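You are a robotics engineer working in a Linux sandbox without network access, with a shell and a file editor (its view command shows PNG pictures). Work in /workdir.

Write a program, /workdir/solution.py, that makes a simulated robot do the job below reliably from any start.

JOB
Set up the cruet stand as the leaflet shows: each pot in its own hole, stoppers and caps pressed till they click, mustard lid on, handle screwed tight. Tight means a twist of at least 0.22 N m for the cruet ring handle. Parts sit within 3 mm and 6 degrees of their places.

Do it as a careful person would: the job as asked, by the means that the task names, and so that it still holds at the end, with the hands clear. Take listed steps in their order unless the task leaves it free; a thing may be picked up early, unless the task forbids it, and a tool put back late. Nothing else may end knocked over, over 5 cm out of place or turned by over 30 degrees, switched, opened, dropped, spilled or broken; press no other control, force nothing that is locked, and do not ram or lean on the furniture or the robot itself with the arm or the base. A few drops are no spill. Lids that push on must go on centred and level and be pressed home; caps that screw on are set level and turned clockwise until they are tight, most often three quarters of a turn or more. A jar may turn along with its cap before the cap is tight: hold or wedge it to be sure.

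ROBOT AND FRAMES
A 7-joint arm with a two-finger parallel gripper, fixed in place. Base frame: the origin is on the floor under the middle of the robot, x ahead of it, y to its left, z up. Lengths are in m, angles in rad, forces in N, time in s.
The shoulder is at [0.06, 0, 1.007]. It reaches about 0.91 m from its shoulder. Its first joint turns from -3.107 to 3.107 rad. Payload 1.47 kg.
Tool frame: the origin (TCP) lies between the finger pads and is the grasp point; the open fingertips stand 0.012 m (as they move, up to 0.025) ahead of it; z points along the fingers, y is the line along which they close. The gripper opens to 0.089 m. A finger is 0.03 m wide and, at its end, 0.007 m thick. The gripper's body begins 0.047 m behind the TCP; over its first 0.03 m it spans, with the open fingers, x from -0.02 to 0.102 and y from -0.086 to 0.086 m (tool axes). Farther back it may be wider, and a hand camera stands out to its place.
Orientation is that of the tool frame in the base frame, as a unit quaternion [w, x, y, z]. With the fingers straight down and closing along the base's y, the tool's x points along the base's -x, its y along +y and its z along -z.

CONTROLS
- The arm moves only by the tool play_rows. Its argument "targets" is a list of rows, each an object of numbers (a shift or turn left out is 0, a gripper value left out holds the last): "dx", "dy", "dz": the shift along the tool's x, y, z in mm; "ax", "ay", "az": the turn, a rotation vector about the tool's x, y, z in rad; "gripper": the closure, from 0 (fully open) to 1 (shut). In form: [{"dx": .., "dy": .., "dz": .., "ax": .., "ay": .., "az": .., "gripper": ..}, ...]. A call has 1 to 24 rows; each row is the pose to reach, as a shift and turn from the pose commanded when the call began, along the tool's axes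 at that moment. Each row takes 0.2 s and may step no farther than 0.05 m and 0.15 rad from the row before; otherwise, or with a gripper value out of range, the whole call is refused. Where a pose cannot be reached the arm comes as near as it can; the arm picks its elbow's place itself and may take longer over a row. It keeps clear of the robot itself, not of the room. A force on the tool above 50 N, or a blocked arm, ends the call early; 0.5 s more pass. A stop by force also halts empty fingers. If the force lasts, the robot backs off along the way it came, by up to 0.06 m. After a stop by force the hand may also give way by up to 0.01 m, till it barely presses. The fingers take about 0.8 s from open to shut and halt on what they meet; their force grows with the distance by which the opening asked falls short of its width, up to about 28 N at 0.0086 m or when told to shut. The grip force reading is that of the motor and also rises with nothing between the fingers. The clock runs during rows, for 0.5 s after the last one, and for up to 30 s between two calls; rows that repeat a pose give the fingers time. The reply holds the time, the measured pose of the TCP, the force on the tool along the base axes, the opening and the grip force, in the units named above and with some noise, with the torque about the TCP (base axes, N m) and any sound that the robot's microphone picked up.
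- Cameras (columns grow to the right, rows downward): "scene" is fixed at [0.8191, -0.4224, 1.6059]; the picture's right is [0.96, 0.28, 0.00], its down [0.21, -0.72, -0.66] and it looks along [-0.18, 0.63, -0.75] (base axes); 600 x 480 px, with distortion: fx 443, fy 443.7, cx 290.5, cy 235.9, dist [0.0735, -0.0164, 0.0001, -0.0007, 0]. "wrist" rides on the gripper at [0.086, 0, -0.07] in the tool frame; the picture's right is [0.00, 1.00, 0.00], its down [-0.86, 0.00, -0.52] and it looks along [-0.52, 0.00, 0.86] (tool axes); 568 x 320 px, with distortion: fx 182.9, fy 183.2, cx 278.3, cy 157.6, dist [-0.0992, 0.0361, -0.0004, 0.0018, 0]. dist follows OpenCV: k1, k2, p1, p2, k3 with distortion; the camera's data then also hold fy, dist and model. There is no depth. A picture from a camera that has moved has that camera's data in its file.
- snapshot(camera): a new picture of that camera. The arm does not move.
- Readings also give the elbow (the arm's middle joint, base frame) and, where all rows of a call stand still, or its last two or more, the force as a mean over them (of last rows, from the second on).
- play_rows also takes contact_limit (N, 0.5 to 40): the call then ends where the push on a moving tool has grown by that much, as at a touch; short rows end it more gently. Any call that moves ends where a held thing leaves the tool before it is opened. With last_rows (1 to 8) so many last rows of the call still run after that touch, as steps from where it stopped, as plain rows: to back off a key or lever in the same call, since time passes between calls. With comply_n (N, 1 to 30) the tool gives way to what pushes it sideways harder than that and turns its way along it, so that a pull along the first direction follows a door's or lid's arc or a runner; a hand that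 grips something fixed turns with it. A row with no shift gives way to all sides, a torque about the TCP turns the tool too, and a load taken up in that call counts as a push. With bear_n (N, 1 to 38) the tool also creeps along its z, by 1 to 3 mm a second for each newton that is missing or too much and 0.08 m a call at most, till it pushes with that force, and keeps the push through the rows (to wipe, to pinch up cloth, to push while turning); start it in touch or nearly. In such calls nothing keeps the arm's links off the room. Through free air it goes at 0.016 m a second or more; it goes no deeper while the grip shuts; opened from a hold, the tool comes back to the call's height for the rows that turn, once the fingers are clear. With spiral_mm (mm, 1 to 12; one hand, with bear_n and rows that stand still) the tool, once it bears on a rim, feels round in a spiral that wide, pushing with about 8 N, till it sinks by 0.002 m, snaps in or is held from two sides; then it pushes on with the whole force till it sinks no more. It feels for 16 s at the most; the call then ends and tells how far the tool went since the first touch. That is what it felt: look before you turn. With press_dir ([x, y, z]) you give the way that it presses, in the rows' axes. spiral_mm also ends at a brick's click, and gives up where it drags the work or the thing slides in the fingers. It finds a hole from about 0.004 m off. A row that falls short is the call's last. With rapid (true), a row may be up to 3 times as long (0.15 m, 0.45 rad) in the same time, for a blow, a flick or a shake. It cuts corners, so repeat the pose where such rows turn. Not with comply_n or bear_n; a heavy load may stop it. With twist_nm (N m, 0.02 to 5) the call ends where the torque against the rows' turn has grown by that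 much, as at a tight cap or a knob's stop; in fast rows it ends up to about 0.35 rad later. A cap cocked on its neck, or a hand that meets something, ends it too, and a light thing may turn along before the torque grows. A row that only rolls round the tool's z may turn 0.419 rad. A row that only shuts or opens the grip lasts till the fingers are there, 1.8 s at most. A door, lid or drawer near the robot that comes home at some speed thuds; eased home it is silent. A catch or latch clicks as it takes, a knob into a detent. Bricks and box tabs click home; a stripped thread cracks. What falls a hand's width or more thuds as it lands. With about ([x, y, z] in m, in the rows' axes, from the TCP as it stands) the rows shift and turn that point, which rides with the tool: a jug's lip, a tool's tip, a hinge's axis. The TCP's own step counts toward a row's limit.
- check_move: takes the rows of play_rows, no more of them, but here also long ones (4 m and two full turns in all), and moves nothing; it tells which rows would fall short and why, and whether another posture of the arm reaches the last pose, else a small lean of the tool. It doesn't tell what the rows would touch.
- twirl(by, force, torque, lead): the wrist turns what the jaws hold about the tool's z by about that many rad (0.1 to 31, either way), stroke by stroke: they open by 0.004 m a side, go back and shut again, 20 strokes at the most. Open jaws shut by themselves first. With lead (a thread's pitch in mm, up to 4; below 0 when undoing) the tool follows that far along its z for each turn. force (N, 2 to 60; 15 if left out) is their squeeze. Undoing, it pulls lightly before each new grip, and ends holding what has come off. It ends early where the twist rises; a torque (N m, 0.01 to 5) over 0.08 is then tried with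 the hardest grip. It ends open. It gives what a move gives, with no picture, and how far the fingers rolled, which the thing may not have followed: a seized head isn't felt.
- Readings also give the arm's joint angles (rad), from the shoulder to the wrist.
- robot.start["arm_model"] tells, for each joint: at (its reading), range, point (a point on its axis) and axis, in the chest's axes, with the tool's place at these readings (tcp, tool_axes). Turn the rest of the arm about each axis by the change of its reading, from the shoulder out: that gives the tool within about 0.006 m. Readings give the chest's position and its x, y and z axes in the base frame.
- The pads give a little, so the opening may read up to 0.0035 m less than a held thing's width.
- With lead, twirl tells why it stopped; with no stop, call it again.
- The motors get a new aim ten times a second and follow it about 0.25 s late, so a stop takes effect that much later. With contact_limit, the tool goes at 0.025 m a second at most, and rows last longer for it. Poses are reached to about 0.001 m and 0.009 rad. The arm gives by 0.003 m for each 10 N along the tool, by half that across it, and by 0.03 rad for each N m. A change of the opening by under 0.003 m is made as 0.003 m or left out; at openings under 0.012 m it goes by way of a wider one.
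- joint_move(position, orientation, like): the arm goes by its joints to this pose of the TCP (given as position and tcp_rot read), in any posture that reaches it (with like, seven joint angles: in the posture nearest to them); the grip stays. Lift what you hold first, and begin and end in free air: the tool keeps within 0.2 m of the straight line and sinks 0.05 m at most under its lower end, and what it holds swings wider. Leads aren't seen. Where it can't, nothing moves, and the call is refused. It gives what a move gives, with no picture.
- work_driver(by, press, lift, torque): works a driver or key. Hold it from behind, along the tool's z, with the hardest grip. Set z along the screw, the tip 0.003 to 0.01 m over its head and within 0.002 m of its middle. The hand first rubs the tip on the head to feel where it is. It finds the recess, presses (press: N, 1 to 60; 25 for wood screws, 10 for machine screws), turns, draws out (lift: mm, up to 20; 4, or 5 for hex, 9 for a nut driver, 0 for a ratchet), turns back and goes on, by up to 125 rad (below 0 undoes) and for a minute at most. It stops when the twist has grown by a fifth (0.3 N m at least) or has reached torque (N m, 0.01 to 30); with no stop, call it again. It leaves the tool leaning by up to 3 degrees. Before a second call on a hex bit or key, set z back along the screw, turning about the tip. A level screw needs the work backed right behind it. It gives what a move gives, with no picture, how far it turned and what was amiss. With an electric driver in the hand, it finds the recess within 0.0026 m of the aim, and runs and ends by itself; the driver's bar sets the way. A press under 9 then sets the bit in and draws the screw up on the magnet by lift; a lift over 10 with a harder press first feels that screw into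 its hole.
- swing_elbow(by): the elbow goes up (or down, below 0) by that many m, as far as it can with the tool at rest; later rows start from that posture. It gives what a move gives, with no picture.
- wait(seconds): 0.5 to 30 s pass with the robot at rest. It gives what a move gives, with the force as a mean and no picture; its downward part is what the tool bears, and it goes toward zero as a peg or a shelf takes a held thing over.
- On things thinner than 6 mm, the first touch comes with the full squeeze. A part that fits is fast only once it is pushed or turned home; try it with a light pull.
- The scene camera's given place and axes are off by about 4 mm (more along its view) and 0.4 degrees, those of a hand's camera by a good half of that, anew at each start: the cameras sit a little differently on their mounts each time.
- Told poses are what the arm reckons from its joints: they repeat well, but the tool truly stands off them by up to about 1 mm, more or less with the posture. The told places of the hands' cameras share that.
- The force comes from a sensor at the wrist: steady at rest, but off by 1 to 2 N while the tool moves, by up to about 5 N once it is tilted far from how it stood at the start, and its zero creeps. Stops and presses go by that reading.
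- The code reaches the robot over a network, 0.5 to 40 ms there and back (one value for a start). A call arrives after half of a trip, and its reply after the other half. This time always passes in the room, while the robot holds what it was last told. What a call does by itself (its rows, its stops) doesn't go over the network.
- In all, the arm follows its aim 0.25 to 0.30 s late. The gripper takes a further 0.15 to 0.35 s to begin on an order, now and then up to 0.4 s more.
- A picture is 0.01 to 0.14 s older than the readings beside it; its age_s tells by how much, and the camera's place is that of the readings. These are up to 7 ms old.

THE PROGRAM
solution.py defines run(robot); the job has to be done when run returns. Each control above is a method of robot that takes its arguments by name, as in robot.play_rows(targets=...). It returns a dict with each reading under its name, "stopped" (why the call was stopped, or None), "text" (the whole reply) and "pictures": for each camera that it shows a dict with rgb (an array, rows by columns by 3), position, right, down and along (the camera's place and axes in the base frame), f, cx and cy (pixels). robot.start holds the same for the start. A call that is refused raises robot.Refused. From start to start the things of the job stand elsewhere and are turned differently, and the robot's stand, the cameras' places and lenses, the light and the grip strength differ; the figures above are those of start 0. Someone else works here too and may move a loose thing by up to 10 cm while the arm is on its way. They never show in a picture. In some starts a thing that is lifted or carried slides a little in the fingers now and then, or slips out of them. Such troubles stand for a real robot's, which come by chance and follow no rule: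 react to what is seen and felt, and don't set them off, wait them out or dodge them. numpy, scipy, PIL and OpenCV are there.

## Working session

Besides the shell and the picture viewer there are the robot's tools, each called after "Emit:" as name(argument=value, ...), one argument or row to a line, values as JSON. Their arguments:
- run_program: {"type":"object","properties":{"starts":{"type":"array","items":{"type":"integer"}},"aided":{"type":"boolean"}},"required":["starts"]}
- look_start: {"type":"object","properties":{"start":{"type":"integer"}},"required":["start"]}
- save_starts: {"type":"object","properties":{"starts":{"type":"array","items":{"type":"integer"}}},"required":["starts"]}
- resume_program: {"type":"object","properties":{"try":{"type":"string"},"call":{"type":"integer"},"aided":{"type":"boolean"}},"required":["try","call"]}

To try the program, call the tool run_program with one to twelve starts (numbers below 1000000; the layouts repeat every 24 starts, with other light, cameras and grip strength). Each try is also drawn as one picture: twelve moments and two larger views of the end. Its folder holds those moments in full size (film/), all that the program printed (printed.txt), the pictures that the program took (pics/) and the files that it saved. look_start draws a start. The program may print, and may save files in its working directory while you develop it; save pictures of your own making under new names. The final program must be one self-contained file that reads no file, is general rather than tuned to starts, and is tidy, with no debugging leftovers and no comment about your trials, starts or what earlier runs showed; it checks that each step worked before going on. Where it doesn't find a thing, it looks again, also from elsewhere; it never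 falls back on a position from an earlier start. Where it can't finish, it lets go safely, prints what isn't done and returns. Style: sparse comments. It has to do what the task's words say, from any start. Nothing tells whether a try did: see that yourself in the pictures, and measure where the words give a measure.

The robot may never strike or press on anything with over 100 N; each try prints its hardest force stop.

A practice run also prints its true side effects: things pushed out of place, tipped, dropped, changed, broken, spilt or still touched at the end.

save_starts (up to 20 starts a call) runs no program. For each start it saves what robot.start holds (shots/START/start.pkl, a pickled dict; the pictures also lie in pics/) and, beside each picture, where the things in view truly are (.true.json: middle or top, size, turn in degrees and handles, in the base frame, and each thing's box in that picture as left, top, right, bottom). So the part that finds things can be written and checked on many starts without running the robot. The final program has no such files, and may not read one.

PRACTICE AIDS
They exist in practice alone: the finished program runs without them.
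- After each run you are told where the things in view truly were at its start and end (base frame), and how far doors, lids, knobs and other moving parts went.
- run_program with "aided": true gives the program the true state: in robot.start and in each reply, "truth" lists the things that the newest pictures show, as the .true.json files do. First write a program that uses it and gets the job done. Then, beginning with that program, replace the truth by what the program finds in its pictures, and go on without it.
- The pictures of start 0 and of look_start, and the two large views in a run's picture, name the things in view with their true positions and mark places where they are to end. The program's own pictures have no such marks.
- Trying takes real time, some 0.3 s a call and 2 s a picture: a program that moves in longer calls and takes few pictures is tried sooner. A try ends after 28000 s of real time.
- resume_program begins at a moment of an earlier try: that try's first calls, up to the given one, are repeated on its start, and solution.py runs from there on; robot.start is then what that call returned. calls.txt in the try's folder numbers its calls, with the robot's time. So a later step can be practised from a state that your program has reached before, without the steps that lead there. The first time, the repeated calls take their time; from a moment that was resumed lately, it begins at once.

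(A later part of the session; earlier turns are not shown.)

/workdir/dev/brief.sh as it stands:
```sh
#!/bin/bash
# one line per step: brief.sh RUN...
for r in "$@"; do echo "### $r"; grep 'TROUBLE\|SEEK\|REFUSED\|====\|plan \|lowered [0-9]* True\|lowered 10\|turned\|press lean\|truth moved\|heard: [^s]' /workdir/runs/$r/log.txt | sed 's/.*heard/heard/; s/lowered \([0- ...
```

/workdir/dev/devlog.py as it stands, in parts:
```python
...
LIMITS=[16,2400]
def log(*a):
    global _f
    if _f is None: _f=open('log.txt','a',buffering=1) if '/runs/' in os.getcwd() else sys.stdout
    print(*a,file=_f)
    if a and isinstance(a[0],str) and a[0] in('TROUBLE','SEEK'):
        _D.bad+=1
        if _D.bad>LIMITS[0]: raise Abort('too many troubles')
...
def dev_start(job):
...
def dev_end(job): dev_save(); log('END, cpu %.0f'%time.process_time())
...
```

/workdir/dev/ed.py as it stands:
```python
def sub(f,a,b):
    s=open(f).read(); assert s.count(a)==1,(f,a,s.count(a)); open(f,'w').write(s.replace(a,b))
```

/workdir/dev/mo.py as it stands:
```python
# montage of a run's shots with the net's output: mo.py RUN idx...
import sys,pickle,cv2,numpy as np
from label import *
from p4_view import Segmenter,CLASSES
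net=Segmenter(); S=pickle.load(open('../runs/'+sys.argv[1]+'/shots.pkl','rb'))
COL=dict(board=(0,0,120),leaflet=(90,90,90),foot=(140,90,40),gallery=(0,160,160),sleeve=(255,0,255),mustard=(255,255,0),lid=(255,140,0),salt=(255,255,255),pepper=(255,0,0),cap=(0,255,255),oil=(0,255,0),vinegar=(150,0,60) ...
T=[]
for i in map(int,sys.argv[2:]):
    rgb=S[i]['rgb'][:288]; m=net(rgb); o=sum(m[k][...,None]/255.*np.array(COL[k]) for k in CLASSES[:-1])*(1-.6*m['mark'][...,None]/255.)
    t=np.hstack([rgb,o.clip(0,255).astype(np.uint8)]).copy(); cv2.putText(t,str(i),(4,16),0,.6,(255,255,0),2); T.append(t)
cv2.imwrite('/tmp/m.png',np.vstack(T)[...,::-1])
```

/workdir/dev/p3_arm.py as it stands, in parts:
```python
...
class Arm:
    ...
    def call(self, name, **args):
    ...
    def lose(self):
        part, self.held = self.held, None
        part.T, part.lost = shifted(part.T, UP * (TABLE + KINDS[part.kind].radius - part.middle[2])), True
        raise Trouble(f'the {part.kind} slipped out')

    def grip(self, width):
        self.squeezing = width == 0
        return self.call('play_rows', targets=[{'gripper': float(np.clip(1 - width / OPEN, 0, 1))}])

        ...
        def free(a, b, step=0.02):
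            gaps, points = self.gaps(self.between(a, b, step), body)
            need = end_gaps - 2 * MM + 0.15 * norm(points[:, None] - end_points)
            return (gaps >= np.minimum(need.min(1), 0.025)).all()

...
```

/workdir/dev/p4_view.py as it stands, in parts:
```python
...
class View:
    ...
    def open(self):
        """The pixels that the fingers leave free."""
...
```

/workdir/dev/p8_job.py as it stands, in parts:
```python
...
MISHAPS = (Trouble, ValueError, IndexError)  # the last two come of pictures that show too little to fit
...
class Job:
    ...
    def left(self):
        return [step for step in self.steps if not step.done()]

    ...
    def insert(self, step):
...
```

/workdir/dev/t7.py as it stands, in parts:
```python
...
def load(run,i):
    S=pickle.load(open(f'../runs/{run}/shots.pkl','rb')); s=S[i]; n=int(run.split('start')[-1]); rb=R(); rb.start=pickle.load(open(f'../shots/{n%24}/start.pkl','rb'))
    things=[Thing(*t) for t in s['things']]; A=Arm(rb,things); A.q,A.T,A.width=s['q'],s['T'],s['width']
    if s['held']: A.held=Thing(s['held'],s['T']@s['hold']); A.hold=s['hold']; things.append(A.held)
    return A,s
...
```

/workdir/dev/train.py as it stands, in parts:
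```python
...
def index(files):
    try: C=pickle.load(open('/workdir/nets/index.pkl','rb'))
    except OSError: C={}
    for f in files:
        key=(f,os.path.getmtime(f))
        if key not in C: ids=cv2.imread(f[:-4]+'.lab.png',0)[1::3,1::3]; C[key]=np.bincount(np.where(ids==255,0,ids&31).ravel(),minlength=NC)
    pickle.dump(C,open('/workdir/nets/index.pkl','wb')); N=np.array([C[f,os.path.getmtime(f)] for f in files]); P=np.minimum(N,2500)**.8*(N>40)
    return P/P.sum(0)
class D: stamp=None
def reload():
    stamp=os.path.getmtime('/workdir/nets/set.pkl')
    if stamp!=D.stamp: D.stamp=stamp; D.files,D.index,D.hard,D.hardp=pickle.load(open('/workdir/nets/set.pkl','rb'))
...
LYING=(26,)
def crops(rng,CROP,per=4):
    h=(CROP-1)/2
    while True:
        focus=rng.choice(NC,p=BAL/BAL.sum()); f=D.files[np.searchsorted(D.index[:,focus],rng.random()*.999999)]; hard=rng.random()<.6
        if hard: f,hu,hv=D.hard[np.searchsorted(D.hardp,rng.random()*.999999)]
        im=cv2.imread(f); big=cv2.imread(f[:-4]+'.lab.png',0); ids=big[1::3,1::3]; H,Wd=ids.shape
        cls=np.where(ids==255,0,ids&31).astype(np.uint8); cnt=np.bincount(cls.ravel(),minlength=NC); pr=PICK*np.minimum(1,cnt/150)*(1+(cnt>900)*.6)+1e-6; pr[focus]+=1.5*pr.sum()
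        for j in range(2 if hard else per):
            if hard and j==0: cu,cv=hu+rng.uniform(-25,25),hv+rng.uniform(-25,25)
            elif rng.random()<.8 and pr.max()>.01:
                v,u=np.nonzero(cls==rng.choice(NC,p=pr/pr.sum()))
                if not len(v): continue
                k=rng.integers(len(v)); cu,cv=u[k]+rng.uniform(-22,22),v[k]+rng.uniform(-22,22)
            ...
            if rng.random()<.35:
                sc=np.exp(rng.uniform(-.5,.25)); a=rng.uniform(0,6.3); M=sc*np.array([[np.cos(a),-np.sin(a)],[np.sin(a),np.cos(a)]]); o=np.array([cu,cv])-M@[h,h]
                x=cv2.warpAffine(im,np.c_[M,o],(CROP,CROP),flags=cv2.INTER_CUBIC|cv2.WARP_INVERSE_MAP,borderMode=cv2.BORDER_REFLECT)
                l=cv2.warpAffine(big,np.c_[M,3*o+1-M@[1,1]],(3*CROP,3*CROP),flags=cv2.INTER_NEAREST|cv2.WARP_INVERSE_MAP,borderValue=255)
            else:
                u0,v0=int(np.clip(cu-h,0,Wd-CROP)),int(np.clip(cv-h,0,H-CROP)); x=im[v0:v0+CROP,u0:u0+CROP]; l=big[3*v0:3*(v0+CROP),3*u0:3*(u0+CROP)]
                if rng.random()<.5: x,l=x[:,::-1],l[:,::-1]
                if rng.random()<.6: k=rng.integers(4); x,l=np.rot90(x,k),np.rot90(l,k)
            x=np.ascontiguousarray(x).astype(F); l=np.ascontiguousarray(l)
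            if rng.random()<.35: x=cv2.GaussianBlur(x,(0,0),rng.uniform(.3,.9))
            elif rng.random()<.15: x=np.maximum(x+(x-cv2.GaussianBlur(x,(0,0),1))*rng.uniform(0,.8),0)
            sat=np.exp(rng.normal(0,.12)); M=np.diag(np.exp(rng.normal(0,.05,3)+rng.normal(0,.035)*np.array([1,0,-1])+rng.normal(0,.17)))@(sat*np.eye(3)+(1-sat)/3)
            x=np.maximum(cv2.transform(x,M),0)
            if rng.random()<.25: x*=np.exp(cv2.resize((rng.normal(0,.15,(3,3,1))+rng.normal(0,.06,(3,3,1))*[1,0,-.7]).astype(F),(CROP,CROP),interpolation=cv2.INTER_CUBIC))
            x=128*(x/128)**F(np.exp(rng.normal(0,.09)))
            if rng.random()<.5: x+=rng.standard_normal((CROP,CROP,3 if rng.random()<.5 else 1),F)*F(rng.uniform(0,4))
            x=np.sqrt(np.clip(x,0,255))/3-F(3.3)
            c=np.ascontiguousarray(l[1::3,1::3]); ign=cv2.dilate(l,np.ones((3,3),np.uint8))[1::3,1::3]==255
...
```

```bash
cd /workdir/dev; cat > e8.py <<'EOF'
# practice only: the job with parts let go on the way, to practise finding them again
from p8_job import *
import devlog
rng=np.random.default_rng()
class Clumsy(Arm):
    drop=None
    def let_go(self):
        part,self.held,self.drop=self.held,None,None
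        log('DROP',part.kind,part.middle); self.grip(min(self.width+0.012,OPEN)); self.call('wait',seconds=.5); self.grip(0); self.held=part; self.lose()
    def swing_to(self,q):
        if self.held and self.drop=='way' and np.abs(q-self.q)[:6].max()>.1 and rng.random()<.6:
            super().swing_to(self.q+(q-self.q)*rng.uniform(.25,1)); self.let_go()
        super().swing_to(q)
class Stress(Job):
    def __init__(self,robot,count):
        super().__init__(robot); self.arm.__class__=Clumsy; self.when=set(rng.choice(13,count,replace=False).tolist())
    def pick(self,part,way,views):
        super().pick(part,way,views); k=self.steps.index(self.left()[0])
        if k in self.when:
            self.when.remove(k)
            if rng.random()<.3: self.arm.let_go()
            self.arm.drop='way'
def run(robot,count=3):
    job=Stress(robot,count); dev_start(job); devlog.LIMITS[:]=[26,2400]
    try:
        job.run(); print('done')
    except (devlog.Abort,*MISHAPS) as why: print('stopped',why,[str(s) for s in job.left()])
    finally: dev_end(job)
EOF
cat > ../solution.py <<'EOF'
import sys
sys.path.insert(0, '/workdir/dev')
import e8

def run(robot): e8.run(robot, 3)
EOF
sed -i "s/grep 'TROUBLE\\\\|/grep 'DROP\\\\|TROUBLE\\\\|/" brief.sh; cat brief.sh | head -3 | cut -c1-120; python3 -c "import e8"; cat /tmp/l1.txt /tmp/l2.txt | cut -c1-200
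```

```text
#!/bin/bash
# one line per step: brief.sh RUN...
for r in "$@"; do echo "### $r"; grep 'DROP\|TROUBLE\|SEEK\|REFUSED\|====\|plan \|lowered [0-9]* True\|lowered 10\|turne
028_start303 135 [-0.3 -1.3 -5.3] [-4.4  0.   0.9] med 0.46 y0 -0.6 sd 0.4 sleeve/90 0.82 gallery/4 0.84 stopper/92 0.61 handle/98 0.75
 63s
029_start340 140 [-0.2  0.7  2.1] [-5.3  1.9  0.3] med 0.43 y0 0.4 sd 0.4 gallery/4 0.92 cap/21 0.84 gallery/4 0.93
```

```bash
cd /workdir/dev; export OPENBLAS_NUM_THREADS=1; grep -n "picture\|TROUBLE\|SEEK" ../runs/029_start337/log.txt | sed -n 14,40p | cut -c1-80 | tr '\n' ';'; python3 mo.py 029_start337 18 19 20
```

```text
85:    . 31 picture #13;92:    . 34 picture #14;104:    . 42 picture #15;107:TROUBLE the sleeve slipped out ;111:    . 47 picture #16;113:    . 49 picture #17;114:SEEK sleeve;117:    . 52 picture #18;119:    . 54 picture #19;122:    . 57 picture #20;126:    . 60 picture #21;128:    . 62 picture #22;130:    . 64 picture #23;132:    . 66 picture #24;134:    . 68 picture #25;136:    . 70 picture #26;139:    . 73 picture #27;142:    . 76 picture #28;146:    . 79 picture #29;148:    . 81 picture #30;150:    . 83 picture #31;152:    . 85 picture #32;154:    . 87 picture #33;156:    . 89 picture #34;159:    . 92 picture #35;162:    . 95 picture #36;164:TROUBLE the sleeve is nowhere to be seen ;
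```

View /tmp/m.png

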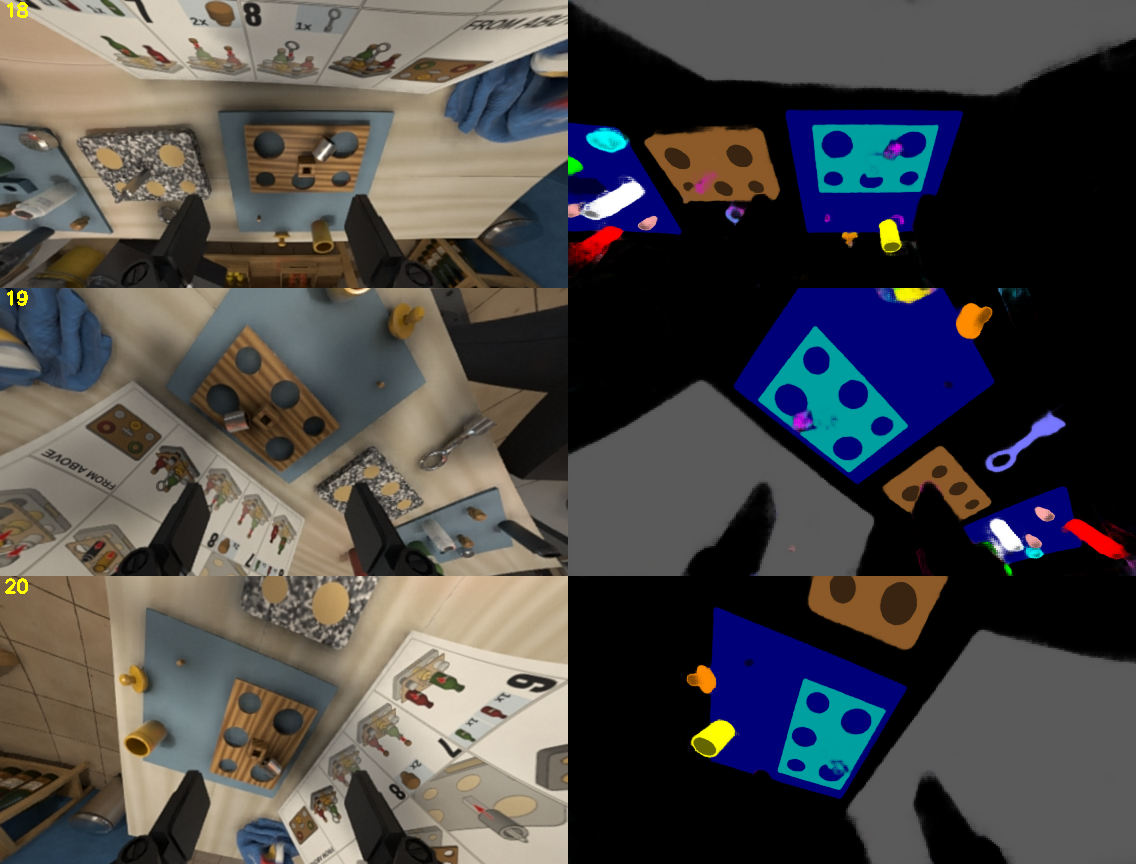

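```bash
cd /workdir/dev; export OPENBLAS_NUM_THREADS=1; cat > sprites.py <<'EOF'
# cuts whole, free-standing parts out of the labelled pictures -> nets/sprites.pkl
import glob,os,pickle,cv2,numpy as np
cv2.setNumThreads(0); rng=np.random.default_rng(0); F=np.float32
files=sorted(f for f in glob.glob('/workdir/data/*.png') if not f.endswith('.lab.png') and os.path.exists(f[:-4]+'.lab.png'))
pool={c:[] for c in range(5,15)}; K=np.ones((5,5),np.uint8)
for f in files:
    run=int(os.path.basename(f)[:3]); odd=run==26 or run>=30
    if run<24 and rng.random()<.6 or not odd and rng.random()<.5: continue
    big=cv2.imread(f[:-4]+'.lab.png',0); ids=big[1::3,1::3]; cls=np.where(ids==255,255,ids&31).astype(np.uint8); im=None
    for c in pool:
        m=(cls==c).astype(np.uint8)
        if m.sum()<90: continue
        n,cc,st,_=cv2.connectedComponentsWithStats(m)
        for i in range(1,n):
            u,v,w,h,a=st[i]; u0,v0,u1,v1=u-5,v-5,u+w+5,v+h+5
            if not 90<a<4500 or u0<0 or v0<0 or u1>568 or v1>288: continue
            own=(cc[v0:v1,u0:u1]==i).astype(np.uint8); ring=cv2.dilate(own,K)>own
            if (cls[v0:v1,u0:u1][ring]>2).any() or (ids[v0:v1,u0:u1][ring]==33).mean()>.15: continue
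            key=rng.random()**(1/(3 if odd else 1))
            if len(pool[c])>=500 and key<pool[c][0][0]: continue
            im=cv2.imread(f) if im is None else im
            l=big[3*v0:3*v1,3*u0:3*u1]; near=np.repeat(np.repeat(cv2.dilate(own,K),3,0),3,1)>0; l=np.where(near&(l!=255)&((l&31)==c),l,0).astype(np.uint8)
            al=cv2.GaussianBlur(cv2.resize((l>0).astype(F),(u1-u0,v1-v0),interpolation=cv2.INTER_AREA),(0,0),.6); x=im[v0:v1,u0:u1].astype(F)
            out=(al<.03).astype(F); bg=cv2.GaussianBlur(x*out[...,None],(0,0),1.3)/(cv2.GaussianBlur(out,(0,0),1.3)[...,None]+1e-6)
            fg=np.where(out[...,None]>0,0,np.clip(x-(1-al[...,None])*bg,0,255*al[...,None]))
            pool[c].append((key,np.dstack([fg,al*(1-out)*255]).round().astype(np.uint8),l)); pool[c].sort(key=lambda t:t[0]); del pool[c][:-500]
print({c:len(p) for c,p in pool.items()})
pickle.dump({c:[t[1:] for t in p] for c,p in pool.items()},open('/workdir/nets/sprites.pkl','wb'))
EOF
time python3 sprites.py; ls -la ../nets/sprites.pkl
python3 - <<'EOF'
import sys; sys.path.insert(0,'/workdir/dev')
from ed import sub
sub('train.py','''def crops(rng,CROP,per=4):''','''SPRITES=pickle.load(open('/workdir/nets/sprites.pkl','rb')); SP=np.array([3,1,1.2,1,1.2,2.5,.6,.6,2,1.2])
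def paste(rng,x,l):
    N=len(x); c=5+rng.choice(10,p=SP/SP.sum()); s,sl=SPRITES[c][rng.integers(len(SPRITES[c]))]; ids=l[1::3,1::3]
    v,u=np.nonzero(((ids&31)==3)|((ids&31)==4) if rng.random()<.7 else ids!=255)
    if not len(v): return
    k=rng.integers(len(v)); sc=np.exp(rng.uniform(-.3,.15)); a=rng.uniform(0,6.3); M=sc*np.array([[np.cos(a),-np.sin(a)],[np.sin(a),np.cos(a)]])@np.diag([rng.choice([-1,1]),1]); o=np.array([u[k],v[k]])-M@(np.array(s.shape[1::-1])/2)
    s=cv2.warpAffine(s.astype(F),np.c_[M,o],(N,N),flags=cv2.INTER_CUBIC); sl=cv2.warpAffine(sl,np.c_[M,3*o+1-M@[1,1]],(3*N,3*N),flags=cv2.INTER_NEAREST)
    front=ids==255
    if rng.random()<.4: front=front|((ids&31)>4)
    al=np.clip(s[...,3]/255,0,1); free=np.clip(1-cv2.GaussianBlur(front.astype(F),(0,0),.6),0,1); al*=free; fg=np.maximum(s[...,:3],0)*free[...,None]*F(np.exp(rng.normal(-.05,.13)))
    if al.sum()<30: return
    under=(x*al[...,None]).sum((0,1))/al.sum()+1; g=np.tanh((np.mgrid[:N,:N].T-[u[k],v[k]])@rng.normal(0,.12,2))[...,None]*.5+.5
    fg*=((under/under.mean())**(g*rng.uniform(0,.9 if c in(5,10,14) else .15))).astype(F)
    d=rng.normal(0,2,2); sh=cv2.GaussianBlur(cv2.warpAffine(al,np.c_[np.eye(2),d],(N,N)),(0,0),rng.uniform(1,4))
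    x*=((1-sh*free*F(rng.uniform(.1,.7)))*(1-al))[...,None]; x+=fg
    w=(sl>0)&~np.repeat(np.repeat(front,3,0),3,1); l[w]=sl[w]
def crops(rng,CROP,per=4,show=False):''')
sub('train.py','''hard=rng.random()<.6
''','''hard=rng.random()<.5
        pasted=not hard and rng.random()<.5
        if pasted and rng.random()<.8: focus=rng.choice([3,4,4]); f=D.files[np.searchsorted(D.index[:,focus],rng.random()*.999999)]
''')
sub('train.py','''l=np.ascontiguousarray(l)
''','''l=l.copy()
            for _ in range(rng.integers(1,3+CROP//100) if pasted else 0): paste(rng,x,l)
            if show and pasted: yield x,l
            if show: continue
''')
EOF
python3 - <<'EOF'
import sys; sys.path.insert(0,'/workdir/dev')
import train,numpy as np,cv2
train.reload(); g=train.crops(np.random.default_rng(1),96,show=True); T=[next(g)[0].clip(0,255).astype(np.uint8) for _ in range(96)][::3]
im=np.vstack([np.hstack(T[i:i+8]) for i in range(0,32,8)]); cv2.imwrite('/tmp/m.png',cv2.resize(im[...,::-1],None,fx=2,fy=2,interpolation=cv2.INTER_CUBIC))
EOF
```

```text
{5: 500, 6: 500, 7: 500, 8: 500, 9: 500, 10: 500, 11: 419, 12: 500, 13: 500, 14: 500}
-rw-r--r-- 1 agent agent 142784949 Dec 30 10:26 ../nets/sprites.pkl
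real	1m52.748s
user	0m52.679s
sys	0m2.322s
```

View /tmp/m.png

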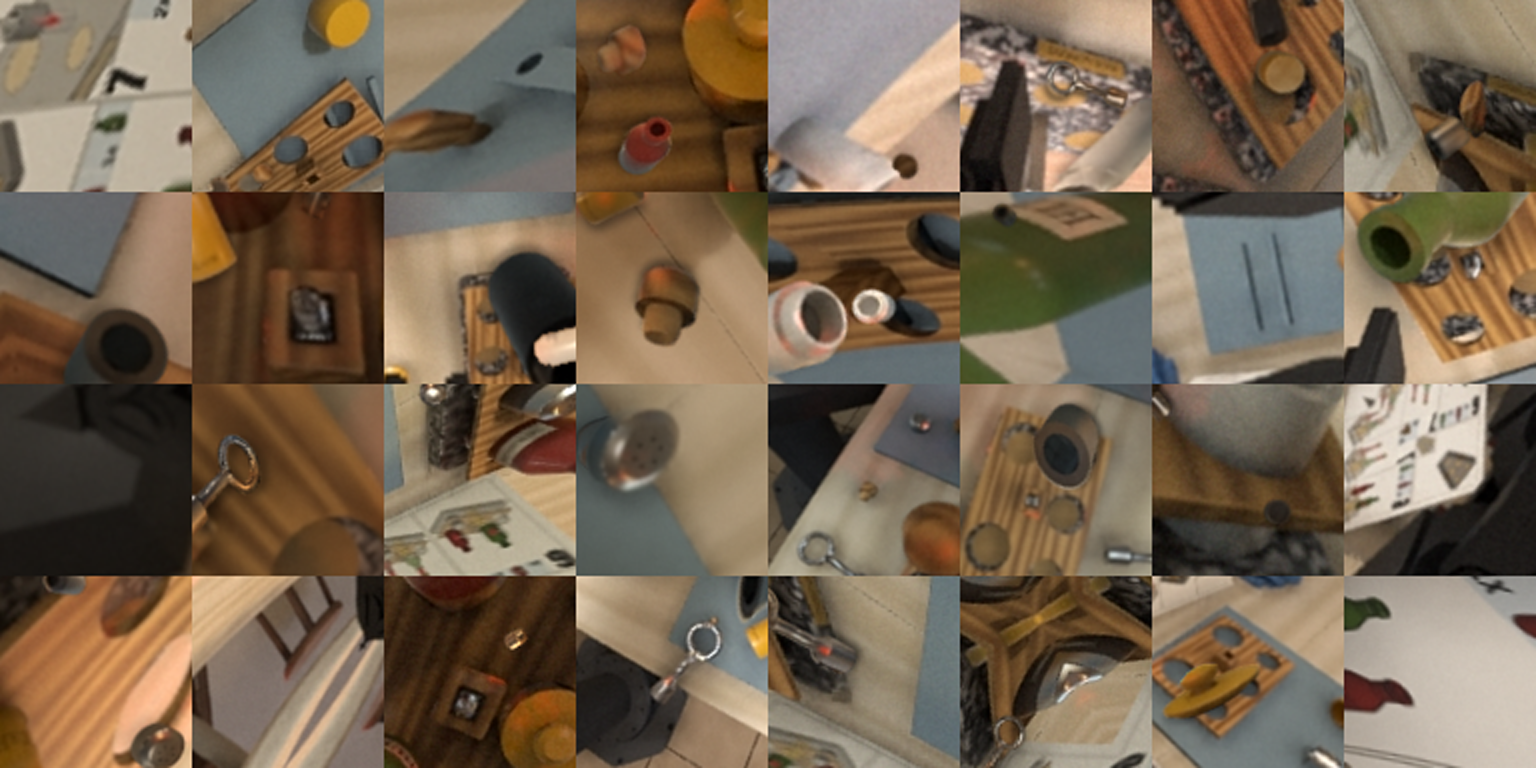

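```bash
cd /workdir/dev; export OPENBLAS_NUM_THREADS=1
cat > chain.sh <<'EOF'
#!/bin/bash
export OPENBLAS_NUM_THREADS=1; cd /workdir/dev
while pgrep -f 'mk3.py' >/dev/null; do sleep 5; done
python3 mine.py ../nets/n9.pkl > /tmp/mine.txt 2>&1
python3 train.py > /tmp/train10.txt 2>&1
python3 train.py ../nets/n10.pkl 24000 0.0012 2 ../nets/n9.pkl >> /tmp/train10.txt 2>&1
EOF
chmod +x chain.sh; sleep 400; cat /tmp/l1.txt /tmp/l2.txt | cut -c1-160 | grep -v '^ '; nohup nice -n 5 ./chain.sh >/dev/null 2>&1 &
free -m
```

```text
028_start303 135 [-0.3 -1.3 -5.3] [-4.4  0.   0.9] med 0.46 y0 -0.6 sd 0.4 sleeve/90 0.82 gallery/4 0.84 stopper/92 0.61 handle/98 0.75
028_start304 143 [-1.1 -0.1 -6.4] [-6.   1.5 -4.1] med 0.42 y0 -0.6 sd 0.4 pepper/64 0.80 cap/25 0.86 handle/90 0.77 stopper/92 0.62
028_start306 149 [2.2 0.6 0.1] [-3.2  1.8 -1.7] med 0.47 y0 1.4 sd 0.7 oil/90 0.90 vinegar/90 0.92 mustard/17 0.94 handle/89 0.79 vinegar/90 0.92 oil/90 0.88 oi
028_start307 299 [ 1.9 -2.8 -5.3] [0.9 1.2 2.1] med 0.47 y0 0.1 sd 0.5 vinegar/90 0.94 salt/62 0.81 lid/25 0.84 handle/90 0.75 vinegar/90 0.95
028_start308 153 [ 0.2 -0.3 -1.7] [-5.1  1.6 -1. ] med 0.49 y0 -0.9 sd 0.4 oil/90 0.91 mustard/14 0.91 cap/24 0.83 cap/18 0.82 handle/90 0.77 vinegar/18 0.88 vi
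028_start309 135 [-0.3  1.9  1.8] [-5.6 -2.8  3.4] med 0.48 y0 0.4 sd 0.3 sleeve/90 0.79 gallery/4 0.89 vinegar/90 0.94 salt/90 0.85 cap/18 0.86
028_start311 134 [-1.4 -0.4  3. ] [-0.7  0.   0.2] med 0.44 y0 0.6 sd 0.4 gallery/4 0.93 oil/90 0.91 mustard/14 0.94 stopper/92 0.64 cap/23 0.89 stopper/92 0.64
028_start329 134 [ 1.7  1.4 -2.4] [ 2.1  2.4 -1.5] med 0.48 y0 -0.4 sd 0.7 salt/57 0.81 lid/25 0.78 handle/89 0.73
029_start340 140 [-0.2  0.7  2.1] [-5.3  1.9  0.3] med 0.43 y0 0.4 sd 0.4 gallery/4 0.92 cap/21 0.84 gallery/4 0.93
029_start341 136 [ 1.7 -2.6 -1.4] [-3.2 -0.6 -0.4] med 0.47 y0 -0.3 sd 0.4 salt/90 0.83 cap/17 0.79 cap/19 0.84 cap/17 0.82
029_start342 126 [ 1.5 -1.4  0.7] [-6.4 -6.3  1.5] med 0.46 y0 -0.1 sd 0.2 mustard/16 0.92 lid/23 0.85 cap/16 0.86 handle/89 0.80
029_start344 147 [ 0.2 -1.7 -0.7] [-0.3  6.8  1.7] med 0.49 y0 -0.6 sd 0.4 vinegar/90 0.92 salt/90 0.90 pepper/90 0.85 mustard/16 0.95 cap/23 0.84 stopper/92 0.
029_start345 136 [ 0.4 -2.1  1. ] [-0.3  6.8 -0.2] med 0.53 y0 0.1 sd 0.4 vinegar/90 0.93 mustard/19 0.90 vinegar/90 0.95
029_start347 160 [-1.  -3.   0.4] [-4.6  6.7 -3.7] med 0.43 y0 -1.0 sd 0.9 cap/21 0.82 mustard/90 0.85 mustard/90 0.92
029_start349 138 [ 0.1 -0.3 -2.8] [-0.7 -4.9 -2.5] med 0.42 y0 -0.0 sd 0.3 handle/100 0.79 stopper/92 0.63
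029_start355 140 [ 1.2 -0.8 -0.9] [-1.6 -0.9 -1.5] med 0.46 y0 -0.5 sd 0.2 vinegar/90 0.93 salt/62 0.80 lid/25 0.85 handle/90 0.77 vinegar/90 0.95
               total        used        free      shared  buff/cache   available
Mem:            3984        2572         285          13        1409        1411
Swap:              0           0           0
```

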